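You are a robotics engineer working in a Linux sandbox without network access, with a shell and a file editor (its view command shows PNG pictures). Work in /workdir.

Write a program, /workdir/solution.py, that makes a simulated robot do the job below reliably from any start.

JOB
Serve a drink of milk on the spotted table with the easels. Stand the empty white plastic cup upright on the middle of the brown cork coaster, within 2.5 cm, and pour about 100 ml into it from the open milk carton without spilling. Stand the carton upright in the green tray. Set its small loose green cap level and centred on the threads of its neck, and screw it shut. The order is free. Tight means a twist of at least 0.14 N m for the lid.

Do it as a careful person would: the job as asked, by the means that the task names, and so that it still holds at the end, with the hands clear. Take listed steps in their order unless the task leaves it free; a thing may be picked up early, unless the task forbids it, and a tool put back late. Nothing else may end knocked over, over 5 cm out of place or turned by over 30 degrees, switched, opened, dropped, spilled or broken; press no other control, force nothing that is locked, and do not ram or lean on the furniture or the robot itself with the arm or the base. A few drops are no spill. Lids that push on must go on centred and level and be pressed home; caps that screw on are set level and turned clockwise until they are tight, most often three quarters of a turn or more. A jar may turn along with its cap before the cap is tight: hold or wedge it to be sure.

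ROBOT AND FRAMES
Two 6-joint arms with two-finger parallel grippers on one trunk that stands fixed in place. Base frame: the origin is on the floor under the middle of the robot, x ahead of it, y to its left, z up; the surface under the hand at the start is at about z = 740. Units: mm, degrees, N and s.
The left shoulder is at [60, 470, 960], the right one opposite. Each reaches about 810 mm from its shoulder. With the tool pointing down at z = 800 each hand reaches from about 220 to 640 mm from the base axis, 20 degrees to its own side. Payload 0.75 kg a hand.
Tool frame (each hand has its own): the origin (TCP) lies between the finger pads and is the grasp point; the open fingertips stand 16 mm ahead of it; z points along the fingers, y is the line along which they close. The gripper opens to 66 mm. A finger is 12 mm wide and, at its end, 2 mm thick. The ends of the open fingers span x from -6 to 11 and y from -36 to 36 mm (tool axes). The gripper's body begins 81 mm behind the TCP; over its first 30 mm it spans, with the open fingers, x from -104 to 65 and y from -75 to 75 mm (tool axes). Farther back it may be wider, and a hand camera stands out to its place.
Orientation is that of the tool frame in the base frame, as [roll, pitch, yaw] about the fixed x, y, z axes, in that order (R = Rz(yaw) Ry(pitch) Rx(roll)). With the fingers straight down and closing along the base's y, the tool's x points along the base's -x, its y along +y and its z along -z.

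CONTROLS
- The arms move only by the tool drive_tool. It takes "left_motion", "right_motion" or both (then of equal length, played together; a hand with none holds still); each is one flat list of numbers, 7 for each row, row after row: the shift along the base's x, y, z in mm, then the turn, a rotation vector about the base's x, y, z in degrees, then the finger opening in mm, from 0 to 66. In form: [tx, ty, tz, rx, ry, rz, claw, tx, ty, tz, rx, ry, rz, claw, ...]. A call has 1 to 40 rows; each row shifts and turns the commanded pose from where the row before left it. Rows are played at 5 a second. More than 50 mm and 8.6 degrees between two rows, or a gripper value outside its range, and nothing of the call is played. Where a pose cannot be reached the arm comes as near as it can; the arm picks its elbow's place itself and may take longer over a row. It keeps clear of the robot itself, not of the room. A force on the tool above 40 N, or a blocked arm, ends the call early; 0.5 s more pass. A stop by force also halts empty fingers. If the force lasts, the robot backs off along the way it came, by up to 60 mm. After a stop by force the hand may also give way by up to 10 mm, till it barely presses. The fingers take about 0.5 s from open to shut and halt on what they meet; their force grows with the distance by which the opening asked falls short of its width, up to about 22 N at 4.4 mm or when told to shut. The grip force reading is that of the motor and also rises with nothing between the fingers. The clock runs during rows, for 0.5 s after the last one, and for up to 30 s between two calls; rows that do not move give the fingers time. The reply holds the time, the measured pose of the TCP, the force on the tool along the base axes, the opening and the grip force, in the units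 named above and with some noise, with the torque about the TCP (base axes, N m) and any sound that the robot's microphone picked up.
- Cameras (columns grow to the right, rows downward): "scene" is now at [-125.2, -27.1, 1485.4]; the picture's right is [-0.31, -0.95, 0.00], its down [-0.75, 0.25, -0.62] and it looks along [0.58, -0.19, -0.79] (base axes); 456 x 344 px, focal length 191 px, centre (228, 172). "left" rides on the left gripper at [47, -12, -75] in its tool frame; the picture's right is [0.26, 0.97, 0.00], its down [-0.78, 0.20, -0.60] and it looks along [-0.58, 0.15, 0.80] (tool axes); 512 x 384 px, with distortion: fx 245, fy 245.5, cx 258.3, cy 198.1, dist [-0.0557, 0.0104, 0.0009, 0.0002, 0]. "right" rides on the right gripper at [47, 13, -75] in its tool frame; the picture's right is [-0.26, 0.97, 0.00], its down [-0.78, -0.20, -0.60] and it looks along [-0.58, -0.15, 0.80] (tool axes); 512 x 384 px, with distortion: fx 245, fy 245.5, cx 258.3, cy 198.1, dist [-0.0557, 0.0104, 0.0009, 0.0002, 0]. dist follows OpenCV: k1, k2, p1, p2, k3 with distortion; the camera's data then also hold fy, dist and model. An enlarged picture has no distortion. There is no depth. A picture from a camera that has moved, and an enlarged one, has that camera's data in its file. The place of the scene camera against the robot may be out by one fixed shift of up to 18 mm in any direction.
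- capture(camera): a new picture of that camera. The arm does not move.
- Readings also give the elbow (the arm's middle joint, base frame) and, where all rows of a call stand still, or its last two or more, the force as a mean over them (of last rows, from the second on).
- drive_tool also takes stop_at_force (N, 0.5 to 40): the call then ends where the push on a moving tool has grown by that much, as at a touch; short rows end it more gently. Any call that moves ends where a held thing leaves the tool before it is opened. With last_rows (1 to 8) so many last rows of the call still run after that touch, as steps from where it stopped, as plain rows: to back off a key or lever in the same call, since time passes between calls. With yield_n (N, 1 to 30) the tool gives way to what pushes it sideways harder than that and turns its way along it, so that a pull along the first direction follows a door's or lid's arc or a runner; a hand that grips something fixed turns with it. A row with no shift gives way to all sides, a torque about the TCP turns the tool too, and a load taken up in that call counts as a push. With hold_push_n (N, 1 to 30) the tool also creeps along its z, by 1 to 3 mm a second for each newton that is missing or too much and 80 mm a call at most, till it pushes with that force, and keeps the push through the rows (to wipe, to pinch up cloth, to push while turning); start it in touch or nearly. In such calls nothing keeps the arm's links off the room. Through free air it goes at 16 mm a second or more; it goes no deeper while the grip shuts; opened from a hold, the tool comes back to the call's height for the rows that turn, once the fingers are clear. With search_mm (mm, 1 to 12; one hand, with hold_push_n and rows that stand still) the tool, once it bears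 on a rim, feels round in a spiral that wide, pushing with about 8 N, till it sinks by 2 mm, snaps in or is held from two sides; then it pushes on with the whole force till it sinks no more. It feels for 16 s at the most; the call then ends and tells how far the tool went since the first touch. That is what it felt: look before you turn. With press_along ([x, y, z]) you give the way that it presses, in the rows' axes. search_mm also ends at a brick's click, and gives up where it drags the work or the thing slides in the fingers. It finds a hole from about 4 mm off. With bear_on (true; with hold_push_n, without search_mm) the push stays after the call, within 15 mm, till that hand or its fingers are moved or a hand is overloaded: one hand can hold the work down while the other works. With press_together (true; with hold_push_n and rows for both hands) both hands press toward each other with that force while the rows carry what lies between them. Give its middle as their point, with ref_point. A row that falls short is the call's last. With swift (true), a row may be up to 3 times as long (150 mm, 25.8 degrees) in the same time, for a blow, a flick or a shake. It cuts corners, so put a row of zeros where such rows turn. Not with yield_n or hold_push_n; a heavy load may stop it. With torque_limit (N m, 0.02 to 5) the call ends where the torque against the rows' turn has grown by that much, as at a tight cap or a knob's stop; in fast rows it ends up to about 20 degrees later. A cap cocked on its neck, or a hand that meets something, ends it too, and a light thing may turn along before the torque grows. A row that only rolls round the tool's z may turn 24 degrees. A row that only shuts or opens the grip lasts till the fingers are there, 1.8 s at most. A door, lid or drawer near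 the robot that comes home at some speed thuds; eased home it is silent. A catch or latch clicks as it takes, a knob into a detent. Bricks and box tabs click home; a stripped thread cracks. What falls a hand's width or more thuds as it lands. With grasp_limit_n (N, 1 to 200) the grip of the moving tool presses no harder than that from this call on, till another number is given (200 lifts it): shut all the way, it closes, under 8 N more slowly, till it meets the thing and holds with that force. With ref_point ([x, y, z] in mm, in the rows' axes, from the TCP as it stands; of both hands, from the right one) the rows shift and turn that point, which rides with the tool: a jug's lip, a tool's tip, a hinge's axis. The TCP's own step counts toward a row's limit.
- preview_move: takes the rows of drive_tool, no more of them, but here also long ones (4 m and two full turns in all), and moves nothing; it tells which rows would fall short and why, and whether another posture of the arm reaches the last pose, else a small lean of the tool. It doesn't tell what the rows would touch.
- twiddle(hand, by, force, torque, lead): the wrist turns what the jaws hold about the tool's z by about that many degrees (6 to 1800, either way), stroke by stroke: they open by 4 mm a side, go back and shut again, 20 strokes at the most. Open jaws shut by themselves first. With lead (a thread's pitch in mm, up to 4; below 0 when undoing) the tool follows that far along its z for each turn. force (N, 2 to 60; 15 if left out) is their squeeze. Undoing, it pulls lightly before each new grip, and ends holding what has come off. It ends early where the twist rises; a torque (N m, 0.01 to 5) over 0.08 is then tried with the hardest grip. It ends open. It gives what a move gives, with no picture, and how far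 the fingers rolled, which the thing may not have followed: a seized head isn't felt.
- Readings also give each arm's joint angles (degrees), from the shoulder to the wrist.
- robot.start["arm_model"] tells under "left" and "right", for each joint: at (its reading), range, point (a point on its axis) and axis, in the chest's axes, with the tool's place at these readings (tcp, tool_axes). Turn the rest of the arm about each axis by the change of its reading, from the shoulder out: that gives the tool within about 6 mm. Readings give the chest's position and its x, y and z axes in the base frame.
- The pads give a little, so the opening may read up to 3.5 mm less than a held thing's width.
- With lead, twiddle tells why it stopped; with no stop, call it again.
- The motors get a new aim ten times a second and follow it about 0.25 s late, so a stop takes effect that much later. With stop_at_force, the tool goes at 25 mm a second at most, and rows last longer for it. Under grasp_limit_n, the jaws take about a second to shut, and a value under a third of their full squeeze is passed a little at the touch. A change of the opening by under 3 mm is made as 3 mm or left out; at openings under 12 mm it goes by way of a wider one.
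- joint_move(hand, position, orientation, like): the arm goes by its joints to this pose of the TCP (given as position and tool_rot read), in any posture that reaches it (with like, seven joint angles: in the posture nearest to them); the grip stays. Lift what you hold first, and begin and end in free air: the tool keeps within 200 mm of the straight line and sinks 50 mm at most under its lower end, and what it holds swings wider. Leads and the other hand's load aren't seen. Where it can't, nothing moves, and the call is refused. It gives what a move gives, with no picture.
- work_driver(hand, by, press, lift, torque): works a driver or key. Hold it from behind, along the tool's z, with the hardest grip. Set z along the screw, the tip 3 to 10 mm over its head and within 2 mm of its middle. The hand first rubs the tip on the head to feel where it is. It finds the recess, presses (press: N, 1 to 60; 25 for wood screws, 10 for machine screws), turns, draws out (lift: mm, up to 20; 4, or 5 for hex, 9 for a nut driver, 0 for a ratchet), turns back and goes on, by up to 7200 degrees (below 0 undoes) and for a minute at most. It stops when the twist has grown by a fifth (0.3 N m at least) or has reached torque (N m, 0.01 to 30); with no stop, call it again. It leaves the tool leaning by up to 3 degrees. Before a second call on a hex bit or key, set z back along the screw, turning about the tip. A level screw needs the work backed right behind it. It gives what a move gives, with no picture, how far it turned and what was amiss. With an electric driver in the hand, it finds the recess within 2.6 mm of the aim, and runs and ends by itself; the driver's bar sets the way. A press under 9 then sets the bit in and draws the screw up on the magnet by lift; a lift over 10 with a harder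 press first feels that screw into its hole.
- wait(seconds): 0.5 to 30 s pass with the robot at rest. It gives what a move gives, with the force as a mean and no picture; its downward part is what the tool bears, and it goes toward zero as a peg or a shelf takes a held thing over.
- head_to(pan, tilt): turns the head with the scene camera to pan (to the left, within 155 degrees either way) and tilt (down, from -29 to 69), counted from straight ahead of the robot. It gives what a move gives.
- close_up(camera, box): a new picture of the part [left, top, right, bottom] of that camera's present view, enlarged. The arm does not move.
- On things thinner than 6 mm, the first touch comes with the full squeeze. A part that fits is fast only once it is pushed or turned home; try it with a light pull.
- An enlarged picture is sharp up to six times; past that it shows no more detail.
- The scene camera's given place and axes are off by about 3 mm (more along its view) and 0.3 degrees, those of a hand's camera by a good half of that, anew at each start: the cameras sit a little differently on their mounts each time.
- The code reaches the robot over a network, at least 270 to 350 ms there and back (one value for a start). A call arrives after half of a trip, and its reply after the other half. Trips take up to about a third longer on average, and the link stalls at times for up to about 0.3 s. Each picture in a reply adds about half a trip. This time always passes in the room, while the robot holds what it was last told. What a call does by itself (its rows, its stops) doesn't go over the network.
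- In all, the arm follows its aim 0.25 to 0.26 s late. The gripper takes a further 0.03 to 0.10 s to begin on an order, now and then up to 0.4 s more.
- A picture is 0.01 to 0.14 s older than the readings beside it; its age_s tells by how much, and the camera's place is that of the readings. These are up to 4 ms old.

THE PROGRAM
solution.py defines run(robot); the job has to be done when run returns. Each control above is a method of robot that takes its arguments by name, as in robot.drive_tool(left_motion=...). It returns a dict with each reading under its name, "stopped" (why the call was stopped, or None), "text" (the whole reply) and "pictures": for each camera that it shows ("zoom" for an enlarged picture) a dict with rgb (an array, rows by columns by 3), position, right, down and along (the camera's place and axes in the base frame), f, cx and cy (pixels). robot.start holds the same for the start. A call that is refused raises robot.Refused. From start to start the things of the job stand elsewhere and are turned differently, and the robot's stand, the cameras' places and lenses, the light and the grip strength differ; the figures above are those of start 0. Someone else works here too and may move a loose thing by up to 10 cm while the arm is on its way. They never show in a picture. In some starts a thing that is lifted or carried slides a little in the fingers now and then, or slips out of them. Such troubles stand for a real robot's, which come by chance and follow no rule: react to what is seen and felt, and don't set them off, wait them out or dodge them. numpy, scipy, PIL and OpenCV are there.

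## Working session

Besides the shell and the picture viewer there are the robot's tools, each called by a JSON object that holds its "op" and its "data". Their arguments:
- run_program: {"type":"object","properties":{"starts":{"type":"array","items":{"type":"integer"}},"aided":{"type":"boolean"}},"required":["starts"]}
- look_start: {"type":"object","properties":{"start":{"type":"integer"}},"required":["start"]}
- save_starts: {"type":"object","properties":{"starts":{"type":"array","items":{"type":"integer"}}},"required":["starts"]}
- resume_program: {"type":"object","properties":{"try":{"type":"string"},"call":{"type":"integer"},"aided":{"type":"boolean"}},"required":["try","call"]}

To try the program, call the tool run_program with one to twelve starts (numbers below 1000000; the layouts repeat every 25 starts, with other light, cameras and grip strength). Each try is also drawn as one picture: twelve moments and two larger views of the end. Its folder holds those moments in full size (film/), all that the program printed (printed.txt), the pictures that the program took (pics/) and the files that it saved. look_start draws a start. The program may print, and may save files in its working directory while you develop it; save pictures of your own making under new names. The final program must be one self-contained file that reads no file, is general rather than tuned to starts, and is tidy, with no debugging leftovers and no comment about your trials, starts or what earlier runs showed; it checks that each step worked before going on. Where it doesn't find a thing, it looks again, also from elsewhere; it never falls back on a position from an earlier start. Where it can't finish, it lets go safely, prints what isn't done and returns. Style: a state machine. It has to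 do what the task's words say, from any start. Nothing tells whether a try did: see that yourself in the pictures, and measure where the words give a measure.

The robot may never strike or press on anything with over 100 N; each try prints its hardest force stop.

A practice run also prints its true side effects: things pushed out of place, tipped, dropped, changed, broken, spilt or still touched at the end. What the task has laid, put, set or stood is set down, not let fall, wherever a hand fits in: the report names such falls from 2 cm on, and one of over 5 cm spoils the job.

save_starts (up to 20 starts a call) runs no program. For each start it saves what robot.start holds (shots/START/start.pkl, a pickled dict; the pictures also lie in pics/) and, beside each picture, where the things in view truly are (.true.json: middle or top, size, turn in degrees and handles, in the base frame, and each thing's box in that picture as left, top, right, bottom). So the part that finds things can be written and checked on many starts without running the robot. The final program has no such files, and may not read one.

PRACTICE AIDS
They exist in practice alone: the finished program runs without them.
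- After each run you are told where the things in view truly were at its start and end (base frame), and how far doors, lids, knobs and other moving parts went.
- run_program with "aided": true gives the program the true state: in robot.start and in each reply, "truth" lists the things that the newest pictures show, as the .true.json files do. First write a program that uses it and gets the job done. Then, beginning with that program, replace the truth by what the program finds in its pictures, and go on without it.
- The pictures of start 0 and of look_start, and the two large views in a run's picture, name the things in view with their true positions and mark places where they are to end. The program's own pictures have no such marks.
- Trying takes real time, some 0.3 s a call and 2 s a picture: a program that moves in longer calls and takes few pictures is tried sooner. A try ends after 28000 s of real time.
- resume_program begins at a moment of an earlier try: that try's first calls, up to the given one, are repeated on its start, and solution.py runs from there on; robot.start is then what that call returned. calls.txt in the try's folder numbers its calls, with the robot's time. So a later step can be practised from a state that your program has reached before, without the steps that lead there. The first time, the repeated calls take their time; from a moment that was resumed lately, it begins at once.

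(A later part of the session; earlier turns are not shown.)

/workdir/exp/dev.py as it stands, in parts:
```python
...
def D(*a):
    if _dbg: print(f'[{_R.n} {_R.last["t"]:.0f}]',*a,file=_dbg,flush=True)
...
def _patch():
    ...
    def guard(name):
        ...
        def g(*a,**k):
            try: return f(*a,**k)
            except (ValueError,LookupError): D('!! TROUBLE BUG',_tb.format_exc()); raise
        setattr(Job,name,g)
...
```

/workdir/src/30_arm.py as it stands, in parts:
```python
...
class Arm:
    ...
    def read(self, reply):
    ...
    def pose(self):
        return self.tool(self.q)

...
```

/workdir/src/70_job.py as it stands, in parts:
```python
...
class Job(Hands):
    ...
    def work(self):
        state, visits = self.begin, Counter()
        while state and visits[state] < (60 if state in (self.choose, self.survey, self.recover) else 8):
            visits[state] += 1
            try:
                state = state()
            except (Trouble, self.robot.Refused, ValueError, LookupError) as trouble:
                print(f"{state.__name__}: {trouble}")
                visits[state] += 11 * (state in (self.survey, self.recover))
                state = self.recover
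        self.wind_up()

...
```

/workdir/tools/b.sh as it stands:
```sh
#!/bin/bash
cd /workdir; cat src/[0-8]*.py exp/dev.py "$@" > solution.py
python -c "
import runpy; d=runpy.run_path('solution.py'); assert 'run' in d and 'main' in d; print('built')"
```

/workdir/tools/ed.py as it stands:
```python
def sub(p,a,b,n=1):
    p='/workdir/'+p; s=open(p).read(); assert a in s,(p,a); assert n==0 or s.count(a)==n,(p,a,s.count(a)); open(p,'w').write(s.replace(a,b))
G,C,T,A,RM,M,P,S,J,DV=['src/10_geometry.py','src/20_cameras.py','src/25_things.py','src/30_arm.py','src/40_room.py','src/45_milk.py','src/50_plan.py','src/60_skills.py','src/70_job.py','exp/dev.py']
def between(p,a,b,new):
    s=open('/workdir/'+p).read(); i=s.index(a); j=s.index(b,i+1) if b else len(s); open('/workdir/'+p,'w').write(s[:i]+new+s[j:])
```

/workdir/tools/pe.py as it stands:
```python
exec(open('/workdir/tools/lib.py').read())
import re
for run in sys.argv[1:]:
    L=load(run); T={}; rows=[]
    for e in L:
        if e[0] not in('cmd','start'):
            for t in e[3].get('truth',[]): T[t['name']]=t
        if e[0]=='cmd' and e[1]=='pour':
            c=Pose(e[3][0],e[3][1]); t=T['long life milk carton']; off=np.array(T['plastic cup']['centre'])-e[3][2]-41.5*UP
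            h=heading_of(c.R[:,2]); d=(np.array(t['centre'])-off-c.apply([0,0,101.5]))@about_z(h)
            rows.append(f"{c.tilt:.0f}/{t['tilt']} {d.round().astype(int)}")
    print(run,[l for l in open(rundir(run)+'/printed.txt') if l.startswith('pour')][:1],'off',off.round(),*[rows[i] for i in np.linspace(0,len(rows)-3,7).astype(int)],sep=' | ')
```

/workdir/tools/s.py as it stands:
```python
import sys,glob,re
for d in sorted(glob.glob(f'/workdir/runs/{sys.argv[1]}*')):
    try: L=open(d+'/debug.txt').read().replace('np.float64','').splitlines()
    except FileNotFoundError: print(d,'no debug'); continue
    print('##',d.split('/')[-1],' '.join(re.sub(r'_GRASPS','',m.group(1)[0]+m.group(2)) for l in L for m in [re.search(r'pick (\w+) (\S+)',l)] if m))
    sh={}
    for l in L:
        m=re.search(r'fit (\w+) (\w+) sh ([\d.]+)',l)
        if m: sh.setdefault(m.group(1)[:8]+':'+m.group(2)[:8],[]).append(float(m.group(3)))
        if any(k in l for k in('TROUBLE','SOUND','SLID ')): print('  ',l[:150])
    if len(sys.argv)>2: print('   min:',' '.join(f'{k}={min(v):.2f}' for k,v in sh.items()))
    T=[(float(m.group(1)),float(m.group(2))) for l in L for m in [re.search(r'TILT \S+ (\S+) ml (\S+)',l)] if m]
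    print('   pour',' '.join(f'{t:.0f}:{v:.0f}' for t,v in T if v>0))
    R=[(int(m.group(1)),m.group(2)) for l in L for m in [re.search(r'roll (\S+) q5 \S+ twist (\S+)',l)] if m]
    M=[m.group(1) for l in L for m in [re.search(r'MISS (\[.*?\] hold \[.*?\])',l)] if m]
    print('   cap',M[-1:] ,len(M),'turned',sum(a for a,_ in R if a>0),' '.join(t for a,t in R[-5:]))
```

{"op": "run_program", "data": {"starts": [10,4,6,11,13,14], "aided": true}}

```text
start 10: the program crashed; ended at 65 s after 23 calls; force stops 0; side effects: long life carton is still touched; picture: runs/037_start10/film.png
truly, at the start (base frame, mm): plastic cup middle [537.0, -93.0, 782.0], turned -178.0 degrees; cork coaster back middle [388.0, -150.0, 742.0], turned 1.0 degrees; long life milk carton middle [323.0, -31.0, 842.0], turned -81.0 degrees; finished tray top [340.0, 140.0, 744.0], turned -90.0 degrees; finished work tray middle [340.0, 140.0, 752.0], turned -90.0 degrees; near table easel board middle [573.0, 278.0, 909.0], turned to 56.2 degrees (shut 20.0, open 80.0); pencil sketch middle [405.0, -125.0, 740.0], its own corners [[396.0, 57.0, 740.0], [231.0, -73.0, 740.0], [414.0, -307.0, 741.0], [579.0, -177.0, 740.0]], 100% lying open; flower painting middle [539.0, 328.0, 885.0], turned -90.0 degrees; lid middle [300.0, 270.0, 745.0], turned -180.0 degrees; coloured pencil middle [278.0, -249.0, 744.0], turned -160.0 degrees; far table easel board middle [543.0, -472.0, 909.0], turned to 56.2 degrees (shut 20.0, open 80.0); blank canvas middle [554.0, -482.0, 952.0], turned -90.0 degrees
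truly, at the end (base frame, mm): plastic cup middle [537.0, -93.0, 782.0], turned -178.0 degrees; cork coaster back middle [388.0, -150.0, 742.0], turned 1.0 degrees; long life milk carton middle [321.0, -29.0, 885.0], turned -81.0 degrees; finished tray top [340.0, 140.0, 744.0], turned -90.0 degrees; pencil sketch middle [405.0, -125.0, 740.0], its own corners [[396.0, 57.0, 740.0], [231.0, -73.0, 740.0], [414.0, -307.0, 741.0], [579.0, -177.0, 740.0]], 100% lying open; finished work tray middle [340.0, 140.0, 752.0], turned -90.0 degrees; coloured pencil middle [278.0, -249.0, 744.0], turned -160.0 degrees; blank canvas middle [553.0, -482.0, 952.0], turned -90.0 degrees; far table easel board middle [543.0, -472.0, 909.0], turned to 56.2 degrees (shut 20.0, open 80.0); lid middle [300.0, 270.0, 745.0], turned -180.0 degrees; pencil sketch middle [365.0, -585.0, 740.0], its own corners [[465.0, -485.0, 740.0], [255.0, -496.0, 740.0], [265.0, -685.0, 740.0], [475.0, -674.0, 740.0]], 100% lying open; near table easel board middle [573.0, 278.0, 909.0], turned to 56.2 degrees (shut 20.0, open 80.0); flower painting middle [539.0, 328.0, 885.0], turned -90.0 degrees
truly, parts that move: near table easel board turns from 20 (shut) to 80 (open) degrees: 56.2 at the start, 56.2 to 56.2 on the way, 56.2 at the end; far table easel board turns from 20 (shut) to 80 (open) degrees: 56.2 at the start, 56.2 to 56.2 on the way, 56.2 at the end
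calls 23 t 64.6 cpu 33
Traceback (most recent call last):
  File "solution.py", line 2129, in run
    try: main(robot)
         ~~~~^^^^^^^
  File "solution.py", line 2125, in main
    else: robot.job=Job(robot); robot.job.work()
                                ~~~~~~~~~~~~~~^^
  File "solution.py", line 1665, in work
    state = state()
  File "solution.py", line 2117, in g
    try: return f(*a,**k)
                ~^^^^^^^^
  File "solution.py", line 2067, in g
    b=before and before(*a,**k); r=f(*a,**k)
                                   ~^^^^^^^^
  File "solution.py", line 1794, in set_carton
    goal = self.carry_to(arm, [goal for goal in goals if room.floor_gap(goal.apply(surface(CARTON))) > 4])
  File "solution.py", line 1625, in carry_to
    self.carry(arm, best[1])
    ~~~~~~~~~~^^^^^^^^^^^^^^
  File "solution.py", line 2067, in g
    b=before and before(*a,**k); r=f(*a,**k)
                                   ~^^^^^^^^
  File "solution.py", line 1609, in carry
    self.check_hold(arm)
    ~~~~~~~~~~~~~~~^^^^^
  File "solution.py", line 2067, in g
    b=before and before(*a,**k); r=f(*a,**k)
                                   ~^^^^^^^^
  File "solution.py", line 1592, in check_hold
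    self.check_load(arm)
    ~~~~~~~~~~~~~~~^^^^^
  File "solution.py", line 1482, in check_load
    pose, share = grasp.kind.refit(arm.carried, view, (4, 4, 4, grasp.sway, grasp.sway, 2 * (not grasp.kind.round)))
                  ~~~~~~~~~~~~~~~~^^^^^^^^^^^^^^^^^^^^^^^^^^^^^^^^^^^^^^^^^^^^^^^^^^^^^^^^^^^^^^^^^^^^^^^^^^^^^^^^^^
  File "solution.py", line 2067, in g
    b=before and before(*a,**k); r=f(*a,**k)
                                   ~^^^^^^^^
  File "solution.py", line 447, in refit
    for slide in (0, 6, 13, 20, 29) + (-7, -14) * (pose.tilt > 85):
                                      ~~~~~~~~~~^~~~~~~~~~~~~~~~~~
TypeError: can't multiply sequence by non-int of type 'numpy.bool'

start 4: the program crashed; ended at 61 s after 23 calls; force stops 0; side effects: long life carton is still touched; picture: runs/037_start4/film.png
truly, at the start (base frame, mm): plastic cup middle [526.0, -126.0, 782.0], turned -43.0 degrees; cork coaster back middle [415.0, -107.0, 742.0], turned -88.0 degrees; long life milk carton middle [384.0, 17.0, 842.0], turned 65.0 degrees; finished tray top [390.0, 190.0, 744.0], turned -90.0 degrees; finished work tray middle [390.0, 190.0, 752.0], turned -90.0 degrees; coloured pencil middle [328.0, -199.0, 744.0], turned -160.0 degrees; lid middle [350.0, 320.0, 745.0], turned -180.0 degrees; pencil sketch middle [455.0, -75.0, 740.0], its own corners [[446.0, 107.0, 740.0], [281.0, -23.0, 740.0], [464.0, -257.0, 741.0], [629.0, -127.0, 740.0]], 100% lying open; near table easel board middle [623.0, 328.0, 909.0], turned to 56.2 degrees (shut 20.0, open 80.0); flower painting middle [589.0, 378.0, 885.0], turned -90.0 degrees
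truly, at the end (base frame, mm): plastic cup middle [526.0, -126.0, 782.0], turned -43.0 degrees; cork coaster back middle [415.0, -107.0, 742.0], turned -88.0 degrees; long life milk carton middle [385.0, 18.0, 859.0], turned 65.0 degrees; finished tray top [390.0, 190.0, 744.0], turned -90.0 degrees; pencil sketch middle [455.0, -75.0, 740.0], its own corners [[446.0, 107.0, 740.0], [281.0, -23.0, 740.0], [464.0, -257.0, 741.0], [629.0, -127.0, 740.0]], 100% lying open; finished work tray middle [390.0, 190.0, 752.0], turned -90.0 degrees; coloured pencil middle [328.0, -199.0, 744.0], turned -160.0 degrees; lid middle [350.0, 320.0, 745.0], turned -180.0 degrees; pencil sketch middle [415.0, -535.0, 740.0], its own corners [[515.0, -435.0, 740.0], [305.0, -446.0, 740.0], [315.0, -635.0, 740.0], [525.0, -624.0, 740.0]], 100% lying open; near table easel board middle [623.0, 328.0, 909.0], turned to 56.2 degrees (shut 20.0, open 80.0); blank canvas middle [604.0, -432.0, 952.0], turned -90.0 degrees; flower painting middle [589.0, 378.0, 885.0], turned -90.0 degrees; far table easel board middle [593.0, -422.0, 909.0], turned to 56.2 degrees (shut 20.0, open 80.0); paint palette middle [400.0, -800.0, 745.0], turned -168.0 degrees
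truly, parts that move: near table easel board turns from 20 (shut) to 80 (open) degrees: 56.2 at the start, 56.2 to 56.2 on the way, 56.2 at the end; far table easel board turns from 20 (shut) to 80 (open) degrees: 56.2 at the start, 56.2 to 56.2 on the way, 56.2 at the end
calls 23 t 59.9 cpu 29
Traceback (most recent call last):
  File "solution.py", line 2129, in run
    try: main(robot)
         ~~~~^^^^^^^
  File "solution.py", line 2125, in main
    else: robot.job=Job(robot); robot.job.work()
                                ~~~~~~~~~~~~~~^^
  File "solution.py", line 1665, in work
    state = state()
  File "solution.py", line 2117, in g
    try: return f(*a,**k)
                ~^^^^^^^^
  File "solution.py", line 2067, in g
    b=before and before(*a,**k); r=f(*a,**k)
                                   ~^^^^^^^^
  File "solution.py", line 1794, in set_carton
    goal = self.carry_to(arm, [goal for goal in goals if room.floor_gap(goal.apply(surface(CARTON))) > 4])
  File "solution.py", line 1625, in carry_to
    self.carry(arm, best[1])
    ~~~~~~~~~~^^^^^^^^^^^^^^
  File "solution.py", line 2067, in g
    b=before and before(*a,**k); r=f(*a,**k)
                                   ~^^^^^^^^
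  File "solution.py", line 1609, in carry
    self.check_hold(arm)
    ~~~~~~~~~~~~~~~^^^^^
  File "solution.py", line 2067, in g
    b=before and before(*a,**k); r=f(*a,**k)
                                   ~^^^^^^^^
  File "solution.py", line 1592, in check_hold
    self.check_load(arm)
    ~~~~~~~~~~~~~~~^^^^^
  File "solution.py", line 1482, in check_load
    pose, share = grasp.kind.refit(arm.carried, view, (4, 4, 4, grasp.sway, grasp.sway, 2 * (not grasp.kind.round)))
                  ~~~~~~~~~~~~~~~~^^^^^^^^^^^^^^^^^^^^^^^^^^^^^^^^^^^^^^^^^^^^^^^^^^^^^^^^^^^^^^^^^^^^^^^^^^^^^^^^^^
  File "solution.py", line 2067, in g
    b=before and before(*a,**k); r=f(*a,**k)
                                   ~^^^^^^^^
  File "solution.py", line 447, in refit
    for slide in (0, 6, 13, 20, 29) + (-7, -14) * (pose.tilt > 85):
                                      ~~~~~~~~~~^~~~~~~~~~~~~~~~~~
TypeError: can't multiply sequence by non-int of type 'numpy.bool'

start 6: the program crashed; ended at 60 s after 26 calls; force stops 0; side effects: long life carton is still touched; picture: runs/037_start6/film.png
truly, at the start (base frame, mm): plastic cup middle [469.0, -230.0, 782.0], turned -109.0 degrees; cork coaster back middle [360.0, -270.0, 742.0], turned 180.0 degrees; long life milk carton middle [272.0, -140.0, 842.0], turned 117.0 degrees; finished tray top [340.0, 40.0, 744.0], turned -90.0 degrees; finished work tray middle [340.0, 40.0, 752.0], turned -90.0 degrees; pencil sketch middle [405.0, -225.0, 740.0], its own corners [[396.0, -44.0, 740.0], [231.0, -173.0, 740.0], [414.0, -407.0, 741.0], [579.0, -278.0, 740.0]], 100% lying open; coloured pencil middle [278.0, -349.0, 744.0], turned -160.0 degrees; lid middle [300.0, 170.0, 745.0], turned 180.0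 degrees; near table easel board middle [573.0, 178.0, 909.0], turned to 56.2 degrees (shut 20.0, open 80.0); flower painting middle [540.0, 228.0, 885.0], turned -90.0 degrees; blank canvas middle [553.0, -582.0, 952.0], turned -90.0 degrees; far table easel board middle [543.0, -572.0, 909.0], turned to 56.2 degrees (shut 20.0, open 80.0)
truly, at the end (base frame, mm): plastic cup middle [469.0, -230.0, 782.0], turned -109.0 degrees; cork coaster back middle [360.0, -270.0, 742.0], turned 180.0 degrees; long life milk carton middle [272.0, -140.0, 887.0], turned 117.0 degrees; finished tray top [340.0, 40.0, 744.0], turned -90.0 degrees; pencil sketch middle [405.0, -225.0, 740.0], its own corners [[396.0, -44.0, 740.0], [231.0, -173.0, 740.0], [414.0, -407.0, 741.0], [579.0, -278.0, 740.0]], 100% lying open; finished work tray middle [340.0, 40.0, 752.0], turned -90.0 degrees; coloured pencil middle [278.0, -349.0, 744.0], turned -160.0 degrees; lid middle [300.0, 170.0, 745.0], turned 180.0 degrees; flower painting middle [540.0, 228.0, 885.0], turned -90.0 degrees; near table easel board middle [573.0, 178.0, 909.0], turned to 56.2 degrees (shut 20.0, open 80.0)
truly, parts that move: near table easel board turns from 20 (shut) to 80 (open) degrees: 56.2 at the start, 56.2 to 56.2 on the way, 56.2 at the end; far table easel board turns from 20 (shut) to 80 (open) degrees: 56.2 at the start, 56.2 to 56.2 on the way, 56.2 at the end; far table easel stay turns from -45 (shut) to 60 (open) degrees: 0.2 at the start, 0.2 to 0.2 on the way, 0.2 at the end
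calls 26 t 59.1 cpu 22
Traceback (most recent call last):
  File "solution.py", line 2129, in run
    try: main(robot)
         ~~~~^^^^^^^
  File "solution.py", line 2125, in main
    else: robot.job=Job(robot); robot.job.work()
                                ~~~~~~~~~~~~~~^^
  File "solution.py", line 1665, in work
    state = state()
  File "solution.py", line 2117, in g
    try: return f(*a,**k)
                ~^^^^^^^^
  File "solution.py", line 2067, in g
    b=before and before(*a,**k); r=f(*a,**k)
                                   ~^^^^^^^^
  File "solution.py", line 1794, in set_carton
    goal = self.carry_to(arm, [goal for goal in goals if room.floor_gap(goal.apply(surface(CARTON))) > 4])
  File "solution.py", line 1625, in carry_to
    self.carry(arm, best[1])
    ~~~~~~~~~~^^^^^^^^^^^^^^
  File "solution.py", line 2067, in g
    b=before and before(*a,**k); r=f(*a,**k)
                                   ~^^^^^^^^
  File "solution.py", line 1609, in carry
    self.check_hold(arm)
    ~~~~~~~~~~~~~~~^^^^^
  File "solution.py", line 2067, in g
    b=before and before(*a,**k); r=f(*a,**k)
                                   ~^^^^^^^^
  File "solution.py", line 1592, in check_hold
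    self.check_load(arm)
    ~~~~~~~~~~~~~~~^^^^^
  File "solution.py", line 1482, in check_load
    pose, share = grasp.kind.refit(arm.carried, view, (4, 4, 4, grasp.sway, grasp.sway, 2 * (not grasp.kind.round)))
                  ~~~~~~~~~~~~~~~~^^^^^^^^^^^^^^^^^^^^^^^^^^^^^^^^^^^^^^^^^^^^^^^^^^^^^^^^^^^^^^^^^^^^^^^^^^^^^^^^^^
  File "solution.py", line 2067, in g
    b=before and before(*a,**k); r=f(*a,**k)
                                   ~^^^^^^^^
  File "solution.py", line 447, in refit
    for slide in (0, 6, 13, 20, 29) + (-7, -14) * (pose.tilt > 85):
                                      ~~~~~~~~~~^~~~~~~~~~~~~~~~~~
TypeError: can't multiply sequence by non-int of type 'numpy.bool'

start 11: the program crashed; ended at 55 s after 26 calls; force stops 0; side effects: long life carton is still touched; picture: runs/037_start11/film.png
truly, at the start (base frame, mm): plastic cup middle [542.0, -144.0, 782.0], turned 52.0 degrees; cork coaster back middle [410.0, -270.0, 742.0], turned 180.0 degrees; long life milk carton middle [303.0, -174.0, 842.0], turned 8.0 degrees; finished tray top [390.0, 40.0, 744.0], turned -90.0 degrees; finished work tray middle [390.0, 40.0, 752.0], turned -90.0 degrees; pencil sketch middle [455.0, -225.0, 740.0], its own corners [[446.0, -44.0, 740.0], [281.0, -173.0, 740.0], [464.0, -407.0, 741.0], [629.0, -278.0, 740.0]], 100% lying open; coloured pencil middle [328.0, -349.0, 744.0], turned -160.0 degrees; lid middle [350.0, 170.0, 745.0], turned 180.0 degrees; near table easel board middle [623.0, 178.0, 909.0], turned to 56.2 degrees (shut 20.0, open 80.0); flower painting middle [590.0, 228.0, 885.0], turned -90.0 degrees; far table easel board middle [593.0, -572.0, 909.0], turned to 56.2 degrees (shut 20.0, open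 80.0); blank canvas middle [603.0, -582.0, 952.0], turned -90.0 degrees
truly, at the end (base frame, mm): plastic cup middle [542.0, -144.0, 782.0], turned 52.0 degrees; cork coaster back middle [410.0, -270.0, 742.0], turned 180.0 degrees; long life milk carton middle [303.0, -175.0, 883.0], turned 8.0 degrees; finished tray top [390.0, 40.0, 744.0], turned -90.0 degrees; pencil sketch middle [455.0, -225.0, 740.0], its own corners [[446.0, -44.0, 740.0], [281.0, -173.0, 740.0], [464.0, -407.0, 741.0], [629.0, -278.0, 740.0]], 100% lying open; coloured pencil middle [328.0, -349.0, 744.0], turned -160.0 degrees; finished work tray middle [390.0, 40.0, 752.0], turned -90.0 degrees; lid middle [350.0, 170.0, 745.0], turned 180.0 degrees; flower painting middle [590.0, 228.0, 885.0], turned -90.0 degrees
truly, parts that move: near table easel board turns from 20 (shut) to 80 (open) degrees: 56.2 at the start, 56.2 to 56.2 on the way, 56.2 at the end; far table easel board turns from 20 (shut) to 80 (open) degrees: 56.2 at the start, 56.2 to 56.2 on the way, 56.2 at the end
calls 26 t 54.8 cpu 19
Traceback (most recent call last):
  File "solution.py", line 2129, in run
    try: main(robot)
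         ~~~~^^^^^^^
  File "solution.py", line 2125, in main
    else: robot.job=Job(robot); robot.job.work()
                                ~~~~~~~~~~~~~~^^
  File "solution.py", line 1665, in work
    state = state()
  File "solution.py", line 2117, in g
    try: return f(*a,**k)
                ~^^^^^^^^
  File "solution.py", line 2067, in g
    b=before and before(*a,**k); r=f(*a,**k)
                                   ~^^^^^^^^
  File "solution.py", line 1794, in set_carton
    goal = self.carry_to(arm, [goal for goal in goals if room.floor_gap(goal.apply(surface(CARTON))) > 4])
  File "solution.py", line 1625, in carry_to
    self.carry(arm, best[1])
    ~~~~~~~~~~^^^^^^^^^^^^^^
  File "solution.py", line 2067, in g
    b=before and before(*a,**k); r=f(*a,**k)
                                   ~^^^^^^^^
  File "solution.py", line 1609, in carry
    self.check_hold(arm)
    ~~~~~~~~~~~~~~~^^^^^
  File "solution.py", line 2067, in g
    b=before and before(*a,**k); r=f(*a,**k)
                                   ~^^^^^^^^
  File "solution.py", line 1592, in check_hold
    self.check_load(arm)
    ~~~~~~~~~~~~~~~^^^^^
  File "solution.py", line 1482, in check_load
    pose, share = grasp.kind.refit(arm.carried, view, (4, 4, 4, grasp.sway, grasp.sway, 2 * (not grasp.kind.round)))
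                  ~~~~~~~~~~~~~~~~^^^^^^^^^^^^^^^^^^^^^^^^^^^^^^^^^^^^^^^^^^^^^^^^^^^^^^^^^^^^^^^^^^^^^^^^^^^^^^^^^^
  File "solution.py", line 2067, in g
    b=before and before(*a,**k); r=f(*a,**k)
                                   ~^^^^^^^^
  File "solution.py", line 447, in refit
    for slide in (0, 6, 13, 20, 29) + (-7, -14) * (pose.tilt > 85):
                                      ~~~~~~~~~~^~~~~~~~~~~~~~~~~~
TypeError: can't multiply sequence by non-int of type 'numpy.bool'

start 13: the program crashed; ended at 78 s after 25 calls; force stops 0; side effects: long life carton is still touched; picture: runs/037_start13/film.png
truly, at the start (base frame, mm): plastic cup middle [573.0, -285.0, 782.0], turned 32.0 degrees; cork coaster back middle [316.0, -196.0, 742.0], turned 25.0 degrees; long life milk carton middle [487.0, -122.0, 842.0], turned 107.0 degrees; finished tray top [340.0, 40.0, 744.0], turned -90.0 degrees; finished work tray middle [340.0, 40.0, 752.0], turned -90.0 degrees; lid middle [300.0, 170.0, 745.0], turned 180.0 degrees; near table easel board middle [573.0, 178.0, 909.0], turned to 56.2 degrees (shut 20.0, open 80.0); flower painting middle [540.0, 228.0, 885.0], turned -90.0 degrees; blank canvas middle [553.0, -582.0, 952.0], turned -90.0 degrees; far table easel board middle [543.0, -572.0, 909.0], turned to 56.2 degrees (shut 20.0, open 80.0); coloured pencil middle [278.0, -349.0, 744.0], turned -160.0 degrees; pencil sketch middle [405.0, -225.0, 740.0], its own corners [[396.0, -44.0, 740.0], [231.0, -173.0, 740.0], [414.0, -407.0, 741.0], [579.0, -278.0, 740.0]], 100% lying open
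truly, at the end (base frame, mm): plastic cup middle [573.0, -285.0, 782.0], turned 32.0 degrees; cork coaster back middle [316.0, -196.0, 742.0], turned 25.0 degrees; long life milk carton middle [486.0, -123.0, 946.0], turned 108.0 degrees; finished tray top [340.0, 40.0, 744.0], turned -90.0 degrees; pencil sketch middle [405.0, -225.0, 740.0], its own corners [[396.0, -44.0, 740.0], [231.0, -173.0, 740.0], [414.0, -407.0, 741.0], [579.0, -278.0, 740.0]], 100% lying open; near table easel board middle [573.0, 178.0, 909.0], turned to 56.2 degrees (shut 20.0, open 80.0); finished work tray middle [340.0, 40.0, 752.0], turned -90.0 degrees; flower painting middle [540.0, 228.0, 885.0], turned -90.0 degrees; coloured pencil middle [278.0, -349.0, 744.0], turned -160.0 degrees; lid middle [300.0, 170.0, 745.0], turned 180.0 degrees
truly, parts that move: near table easel board turns from 20 (shut) to 80 (open) degrees: 56.2 at the start, 56.2 to 56.2 on the way, 56.2 at the end; far table easel board turns from 20 (shut) to 80 (open) degrees: 56.2 at the start, 56.2 to 56.2 on the way, 56.2 at the end; far table easel stay turns from -45 (shut) to 60 (open) degrees: 0.2 at the start, 0.2 to 0.2 on the way, 0.2 at the end
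calls 25 t 77.6 cpu 43
Traceback (most recent call last):
  File "solution.py", line 2129, in run
    try: main(robot)
         ~~~~^^^^^^^
  File "solution.py", line 2125, in main
    else: robot.job=Job(robot); robot.job.work()
                                ~~~~~~~~~~~~~~^^
  File "solution.py", line 1665, in work
    state = state()
  File "solution.py", line 2117, in g
    try: return f(*a,**k)
                ~^^^^^^^^
  File "solution.py", line 2067, in g
    b=before and before(*a,**k); r=f(*a,**k)
                                   ~^^^^^^^^
  File "solution.py", line 1794, in set_carton
    goal = self.carry_to(arm, [goal for goal in goals if room.floor_gap(goal.apply(surface(CARTON))) > 4])
  File "solution.py", line 1625, in carry_to
    self.carry(arm, best[1])
    ~~~~~~~~~~^^^^^^^^^^^^^^
  File "solution.py", line 2067, in g
    b=before and before(*a,**k); r=f(*a,**k)
                                   ~^^^^^^^^
  File "solution.py", line 1609, in carry
    self.check_hold(arm)
    ~~~~~~~~~~~~~~~^^^^^
  File "solution.py", line 2067, in g
    b=before and before(*a,**k); r=f(*a,**k)
                                   ~^^^^^^^^
  File "solution.py", line 1592, in check_hold
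    self.check_load(arm)
    ~~~~~~~~~~~~~~~^^^^^
  File "solution.py", line 1482, in check_load
    pose, share = grasp.kind.refit(arm.carried, view, (4, 4, 4, grasp.sway, grasp.sway, 2 * (not grasp.kind.round)))
                  ~~~~~~~~~~~~~~~~^^^^^^^^^^^^^^^^^^^^^^^^^^^^^^^^^^^^^^^^^^^^^^^^^^^^^^^^^^^^^^^^^^^^^^^^^^^^^^^^^^
  File "solution.py", line 2067, in g
    b=before and before(*a,**k); r=f(*a,**k)
                                   ~^^^^^^^^
  File "solution.py", line 447, in refit
    for slide in (0, 6, 13, 20, 29) + (-7, -14) * (pose.tilt > 85):
                                      ~~~~~~~~~~^~~~~~~~~~~~~~~~~~
TypeError: can't multiply sequence by non-int of type 'numpy.bool'

start 14: the program crashed; ended at 54 s after 24 calls; force stops 0; side effects: long life carton is still touched; picture: runs/037_start14/film.png
truly, at the start (base frame, mm): plastic cup middle [369.0, -89.0, 782.0], turned 136.0 degrees; cork coaster back middle [310.0, -220.0, 742.0], turned 180.0 degrees; long life milk carton middle [246.0, -93.0, 842.0], turned 107.0 degrees; finished tray top [290.0, 90.0, 744.0], turned -90.0 degrees; finished work tray middle [290.0, 90.0, 752.0], turned -90.0 degrees; near table easel board middle [523.0, 228.0, 909.0], turned to 56.2 degrees (shut 20.0, open 80.0); flower painting middle [490.0, 278.0, 885.0], turned -90.0 degrees; lid middle [250.0, 220.0, 745.0], turned 180.0 degrees; blank canvas middle [503.0, -532.0, 952.0], turned -90.0 degrees; pencil sketch middle [355.0, -175.0, 740.0], its own corners [[346.0, 6.0, 740.0], [181.0, -123.0, 741.0], [364.0, -357.0, 741.0], [529.0, -228.0, 740.0]], 100% lying open; far table easel board middle [493.0, -522.0, 909.0], turned to 56.2 degrees (shut 20.0, open 80.0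); coloured pencil middle [228.0, -299.0, 744.0], turned -160.0 degrees
truly, at the end (base frame, mm): plastic cup middle [369.0, -89.0, 782.0], turned 136.0 degrees; cork coaster back middle [310.0, -220.0, 742.0], turned 180.0 degrees; long life milk carton middle [248.0, -94.0, 887.0], turned 108.0 degrees; finished tray top [290.0, 90.0, 744.0], turned -90.0 degrees; pencil sketch middle [355.0, -175.0, 740.0], its own corners [[346.0, 6.0, 740.0], [181.0, -123.0, 740.0], [364.0, -357.0, 741.0], [529.0, -228.0, 740.0]], 100% lying open; finished work tray middle [290.0, 90.0, 752.0], turned -90.0 degrees; coloured pencil middle [228.0, -299.0, 744.0], turned -160.0 degrees; flower painting middle [490.0, 278.0, 885.0], turned -90.0 degrees; lid middle [250.0, 220.0, 745.0], turned 180.0 degrees; near table easel board middle [523.0, 228.0, 909.0], turned to 56.2 degrees (shut 20.0, open 80.0)
truly, parts that move: near table easel board turns from 20 (shut) to 80 (open) degrees: 56.2 at the start, 56.2 to 56.2 on the way, 56.2 at the end; far table easel board turns from 20 (shut) to 80 (open) degrees: 56.2 at the start, 56.2 to 56.2 on the way, 56.2 at the end; far table easel stay turns from -45 (shut) to 60 (open) degrees: 0.2 at the start, 0.2 to 0.2 on the way, 0.2 at the end; near table easel stay turns from -45 (shut) to 60 (open) degrees: 0.2 at the start, 0.2 to 0.2 on the way, 0.2 at the end
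calls 24 t 53.5 cpu 20
Traceback (most recent call last):
  File "solution.py", line 2129, in run
    try: main(robot)
         ~~~~^^^^^^^
  File "solution.py", line 2125, in main
    else: robot.job=Job(robot); robot.job.work()
                                ~~~~~~~~~~~~~~^^
  File "solution.py", line 1665, in work
    state = state()
  File "solution.py", line 2117, in g
    try: return f(*a,**k)
                ~^^^^^^^^
  File "solution.py", line 2067, in g
    b=before and before(*a,**k); r=f(*a,**k)
                                   ~^^^^^^^^
  File "solution.py", line 1794, in set_carton
    goal = self.carry_to(arm, [goal for goal in goals if room.floor_gap(goal.apply(surface(CARTON))) > 4])
  File "solution.py", line 1625, in carry_to
    self.carry(arm, best[1])
    ~~~~~~~~~~^^^^^^^^^^^^^^
  File "solution.py", line 2067, in g
    b=before and before(*a,**k); r=f(*a,**k)
                                   ~^^^^^^^^
  File "solution.py", line 1609, in carry
    self.check_hold(arm)
    ~~~~~~~~~~~~~~~^^^^^
  File "solution.py", line 2067, in g
    b=before and before(*a,**k); r=f(*a,**k)
                                   ~^^^^^^^^
  File "solution.py", line 1592, in check_hold
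    self.check_load(arm)
    ~~~~~~~~~~~~~~~^^^^^
  File "solution.py", line 1482, in check_load
    pose, share = grasp.kind.refit(arm.carried, view, (4, 4, 4, grasp.sway, grasp.sway, 2 * (not grasp.kind.round)))
                  ~~~~~~~~~~~~~~~~^^^^^^^^^^^^^^^^^^^^^^^^^^^^^^^^^^^^^^^^^^^^^^^^^^^^^^^^^^^^^^^^^^^^^^^^^^^^^^^^^^
  File "solution.py", line 2067, in g
    b=before and before(*a,**k); r=f(*a,**k)
                                   ~^^^^^^^^
  File "solution.py", line 447, in refit
    for slide in (0, 6, 13, 20, 29) + (-7, -14) * (pose.tilt > 85):
                                      ~~~~~~~~~~^~~~~~~~~~~~~~~~~~
TypeError: can't multiply sequence by non-int of type 'numpy.bool'
```

```bash
cd /workdir; tail -5 /tmp/pl_sides.txt | sed -e 's/ q2=[0-9]*//g; s/stand None 0s//' | cut -c1-250; python tools/s.py 037; python tools/pe.py 037_start{10,4,6,11,13,14}
```

```text
20  [cup (25, 'rR0 y155 m25') serve (2, 'rS2 y-40 m11')] stage 8 rT1 y-40 m25  -> [-36. -15.   4.] [cup (18, 'rR0 y95 m25') serve (8, 'rS0 y75 m14')] stage 8 lT0 y-105 m25  -> [-36. -15.   4.] [cup (18, 'rR0 y95 m25') serve (8, 'rS0 y75 m14')] pour h
21  [cup (20, 'rR4 y-48 m25') serve None] stage 17 rT0 y-171 m25  -> [-18. -15.   4.] [cup (18, 'rR4 y-28 m25') serve (17, 'rS0 y105 m25')] pour h190 s75 m21+5.4 c17   22s
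22  [cup (15, 'rR4 y-86 m25') serve (11, 'rS2 y117 m11')] stage 16 rT1 y117 m25  -> [-18. -15.   4.] [cup (18, 'rR4 y-86 m25') serve (16, 'rS0 y75 m25')] pour h80 s75 m16+5.4 c19   22s
23  [cup (18, 'rR5 y-81 m25') serve (13, 'rS1 y12 m21')] stage 13 rS1 y12 m21 SLIDE -> [  12. -142.    0.] [cup (20, 'rR4 y-81 m25') serve (20, 'rS1 y15 m20')] pour h110 s75 m24+5.4 c20   97s
24  [cup (13, 'rR5 y-74 m13') serve None] stage 15 rT5 y107 m20  -> [ 18. -15.   4.] [cup (17, 'rR2 y-14 m25') serve (15, 'rS1 y75 m21')] pour h90 s75 m15+5.4 c17   17s
## 037_start10 lTOP[0]
   pour 
   cap [] 0 turned 0 
## 037_start11 rTOP[0]
   pour 
   cap [] 0 turned 0 
## 037_start13 rTOP[6]
   pour 
   cap [] 0 turned 0 
## 037_start14 rTOP[1]
   pour 
   cap [] 0 turned 0 
## 037_start4 lTOP[4]
   pour 
   cap [] 0 turned 0 
## 037_start6 rTOP[1]
   pour 
   cap [] 0 turned 0 Traceback (most recent call last):
  File "/workdir/tools/pe.py", line 12, in <module>
    print(run,[l for l in open(rundir(run)+'/printed.txt') if l.startswith('pour')][:1],'off',off.round(),*[rows[i] for i in np.linspace(0,len(rows)-3,7).astype(int)],sep=' | ')
                                                                                              ^^^
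NameError: name 'off' is not defined
```

```bash
cd /workdir && cat > /tmp/e.py <<'E'
exec(open('/workdir/tools/ed.py').read())
sub(T,"(0, 6, 13, 20, 29) + (-7, -14) * (pose.tilt > 85):","(0, 6, 13, 20, 29) if pose.tilt < 85 else (0, 6, -7, 13, -14, 20):")
sub(J,"except (Trouble, self.robot.Refused, ValueError, LookupError) as trouble:","except Exception as trouble:")
sub(DV,"except (ValueError,LookupError): D(","except (Trouble,_R.Refused): raise\n            except Exception: D(")
E
python /tmp/e.py; tools/b.sh; rm -rf runs/037*; sed -n 21p /tmp/pl_sides.txt
```

```text
built
20  [cup (25, 'rR0 y155 m25 q2=74') serve (2, 'rS2 y-40 m11 q2=75')] stage 8 rT1 y-40 m25 q2=77  -> [-36. -15.   4.] [cup (18, 'rR0 y95 m25 q2=87') serve (8, 'rS0 y75 m14 q2=117')] stage 8 lT0 y-105 m25 q2=85  -> [-36. -15.   4.] [cup (18, 'rR0 y95 m25 q2=87') serve (8, 'rS0 y75 m14 q2=117')] pour h70 s90 m8+5.0 c19  stand None 0s 77s
```

{"op": "run_program", "data": {"starts": [10], "aided": true}}

```text
start 10: the program ran to its end; ended at 515 s after 277 calls; force stops 0; side effects: none; picture: runs/038_start10/film.png
truly, at the start (base frame, mm): plastic cup middle [537.0, -93.0, 782.0], turned -178.0 degrees; cork coaster back middle [388.0, -150.0, 742.0], turned 1.0 degrees; long life milk carton middle [323.0, -31.0, 842.0], turned -81.0 degrees; finished tray top [340.0, 140.0, 744.0], turned -90.0 degrees; finished work tray middle [340.0, 140.0, 752.0], turned -90.0 degrees; near table easel board middle [573.0, 278.0, 909.0], turned to 56.2 degrees (shut 20.0, open 80.0); pencil sketch middle [405.0, -125.0, 740.0], its own corners [[396.0, 57.0, 740.0], [231.0, -73.0, 740.0], [414.0, -307.0, 741.0], [579.0, -177.0, 740.0]], 100% lying open; flower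 painting middle [539.0, 328.0, 885.0], turned -90.0 degrees; lid middle [300.0, 270.0, 745.0], turned -180.0 degrees; coloured pencil middle [278.0, -249.0, 744.0], turned -160.0 degrees; far table easel board middle [543.0, -472.0, 909.0], turned to 56.2 degrees (shut 20.0, open 80.0); blank canvas middle [554.0, -482.0, 952.0], turned -90.0 degrees
truly, at the end (base frame, mm): plastic cup middle [392.0, -143.0, 786.0], turned -140.0 degrees; cork coaster back middle [394.0, -149.0, 742.0], turned 1.0 degrees; long life milk carton middle [327.0, 128.0, 845.0], turned -107.0 degrees; lid middle [327.0, 128.0, 945.0], turned -177.0 degrees; blank canvas middle [553.0, -482.0, 952.0], turned -90.0 degrees; far table easel board middle [543.0, -472.0, 909.0], turned to 56.2 degrees (shut 20.0, open 80.0); pencil sketch middle [365.0, -585.0, 740.0], its own corners [[465.0, -485.0, 740.0], [255.0, -496.0, 740.0], [265.0, -685.0, 740.0], [475.0, -674.0, 740.0]], 100% lying open; flower painting middle [539.0, 328.0, 885.0], turned -90.0 degrees; near table easel board middle [573.0, 278.0, 909.0], turned to 56.2 degrees (shut 20.0, open 80.0); finished work tray middle [340.0, 140.0, 752.0], turned -90.0 degrees
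truly, parts that move: near table easel board turns from 20 (shut) to 80 (open) degrees: 56.2 at the start, 56.2 to 56.2 on the way, 56.2 at the end; far table easel board turns from 20 (shut) to 80 (open) degrees: 56.2 at the start, 56.2 to 56.2 on the way, 56.2 at the end; near table easel stay turns from -45 (shut) to 60 (open) degrees: 0.2 at the start, 0.2 to 0.2 on the way, 0.2 at the end
pour h90 s75 m19
Done: 99 ml served, carton shut and in the tray.
calls 277 t 512.0 cpu 63
```

```bash
cd /workdir; python tools/s.py 038; python tools/pe.py 038_start10; grep -h "LEARN\|ALIGN\|==" runs/038_start10/debug.txt | grep -v choose| cut -c1-100
```

```text
## 038_start10 lTOP[0] rRIM[4] rSIDE[0] lCAP[0]
   [198 353]   LOAD carton slide 12.1 SLID tilt 4 [322.8 123.5 946.5] ([322.0, 127.0, 945.0], -104.0, 4)
   [223 404]   LOAD cap slide 2.5 SLID tilt 1 [300.5 261.4 974.4] ([299.0, 264.0, 974.0], 178.0, 1)
   [225 412]   LOAD cap slide 2.5 SLID tilt 0 [325.8 122.6 970.7] ([324.0, 126.0, 970.0], 94.0, 0)
   pour 98:43 98:46 99:61 99:74 100:82 101:98 86:99 86:99
   cap ['[-0.1  0.5  4.7] hold [ 1.2  0.  23.4]'] 3 turned 271 0.11 0.17 -0.01 0.28 0.32
038_start10 | ['pour h90 s75 m19\n'] | off | [-2.  4.  0.] | 65/66 [ 0 -1  1] | 80/80 [ 0 -1  1] | 84/84 [ 1 -2  1] | 89/89 [ 1 -1  1] | 93/93 [ 0 -2  1] | 98/98 [ 0 -2  1] | 101/101 [0 0 1]
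[0 0] == begin cpu 1
[11 7] == stage_carton cpu 7
[22 67] == set_carton cpu 36
[31 85] == let_go cpu 37
[34 92] == survey cpu 37
[40 97] == take_cup cpu 37
[51 128] == set_cup cpu 39
[55 134]   LEARN [ 1.6 -2.   0.3] [-2.  -0.4 -0. ]
[61 147] == let_go cpu 39
[64 155] == survey cpu 39
[70 161] == take_carton cpu 39
[84 200] == pour cpu 48
[87 208]   LEARN [-1.6  0.9  0. ] [ 0.  -0.1  0. ]
[88 208]   LEARN [ 0.   0.  -7.1] [-0.  0. -0.]
[88 208]   ALIGN [-0.7 -2.8  0. ]
[90 216]   LEARN [ 0.5 -0.2 -0.3] [-0.  2. -0.]
[91 216]   ALIGN [-1.2  0.7 -1.6]
[148 282]   LEARN [ 0.9 -0.5  0.2] [ 0.  -2.8 -0. ]
[149 282]   LEARN [0. 0. 5.] [ 0. -0.  0.]
[172 310]   LEARN [0.4 0.2 0.1] [ 0.  -1.2 -0. ]
[190 336] == stand_carton cpu 56
[194 344]   LEARN [-0.4  0.  -0.4] [-0.   2.2 -0. ]
[195 344]   LEARN [ 0.  -0.  -5.6] [0. 0. 0.]
[197 353]   LEARN [-0.6  0.1 -0.2] [-0.   1.5 -0. ]
[198 353]   LEARN [ 0.   0.  -4.7] [ 0. -0.  0.]
[203 363] == take_cap cpu 58
[221 397] == seat_cap cpu 60
[223 404]   LEARN [-1.3 -0.5 -2.5] [ 0.  0. -0.]
[238 430] == screw_cap cpu 62
[260 479] == let_go cpu 62
[266 492] == survey cpu 62
[277 512] == wind_up cpu 63
```

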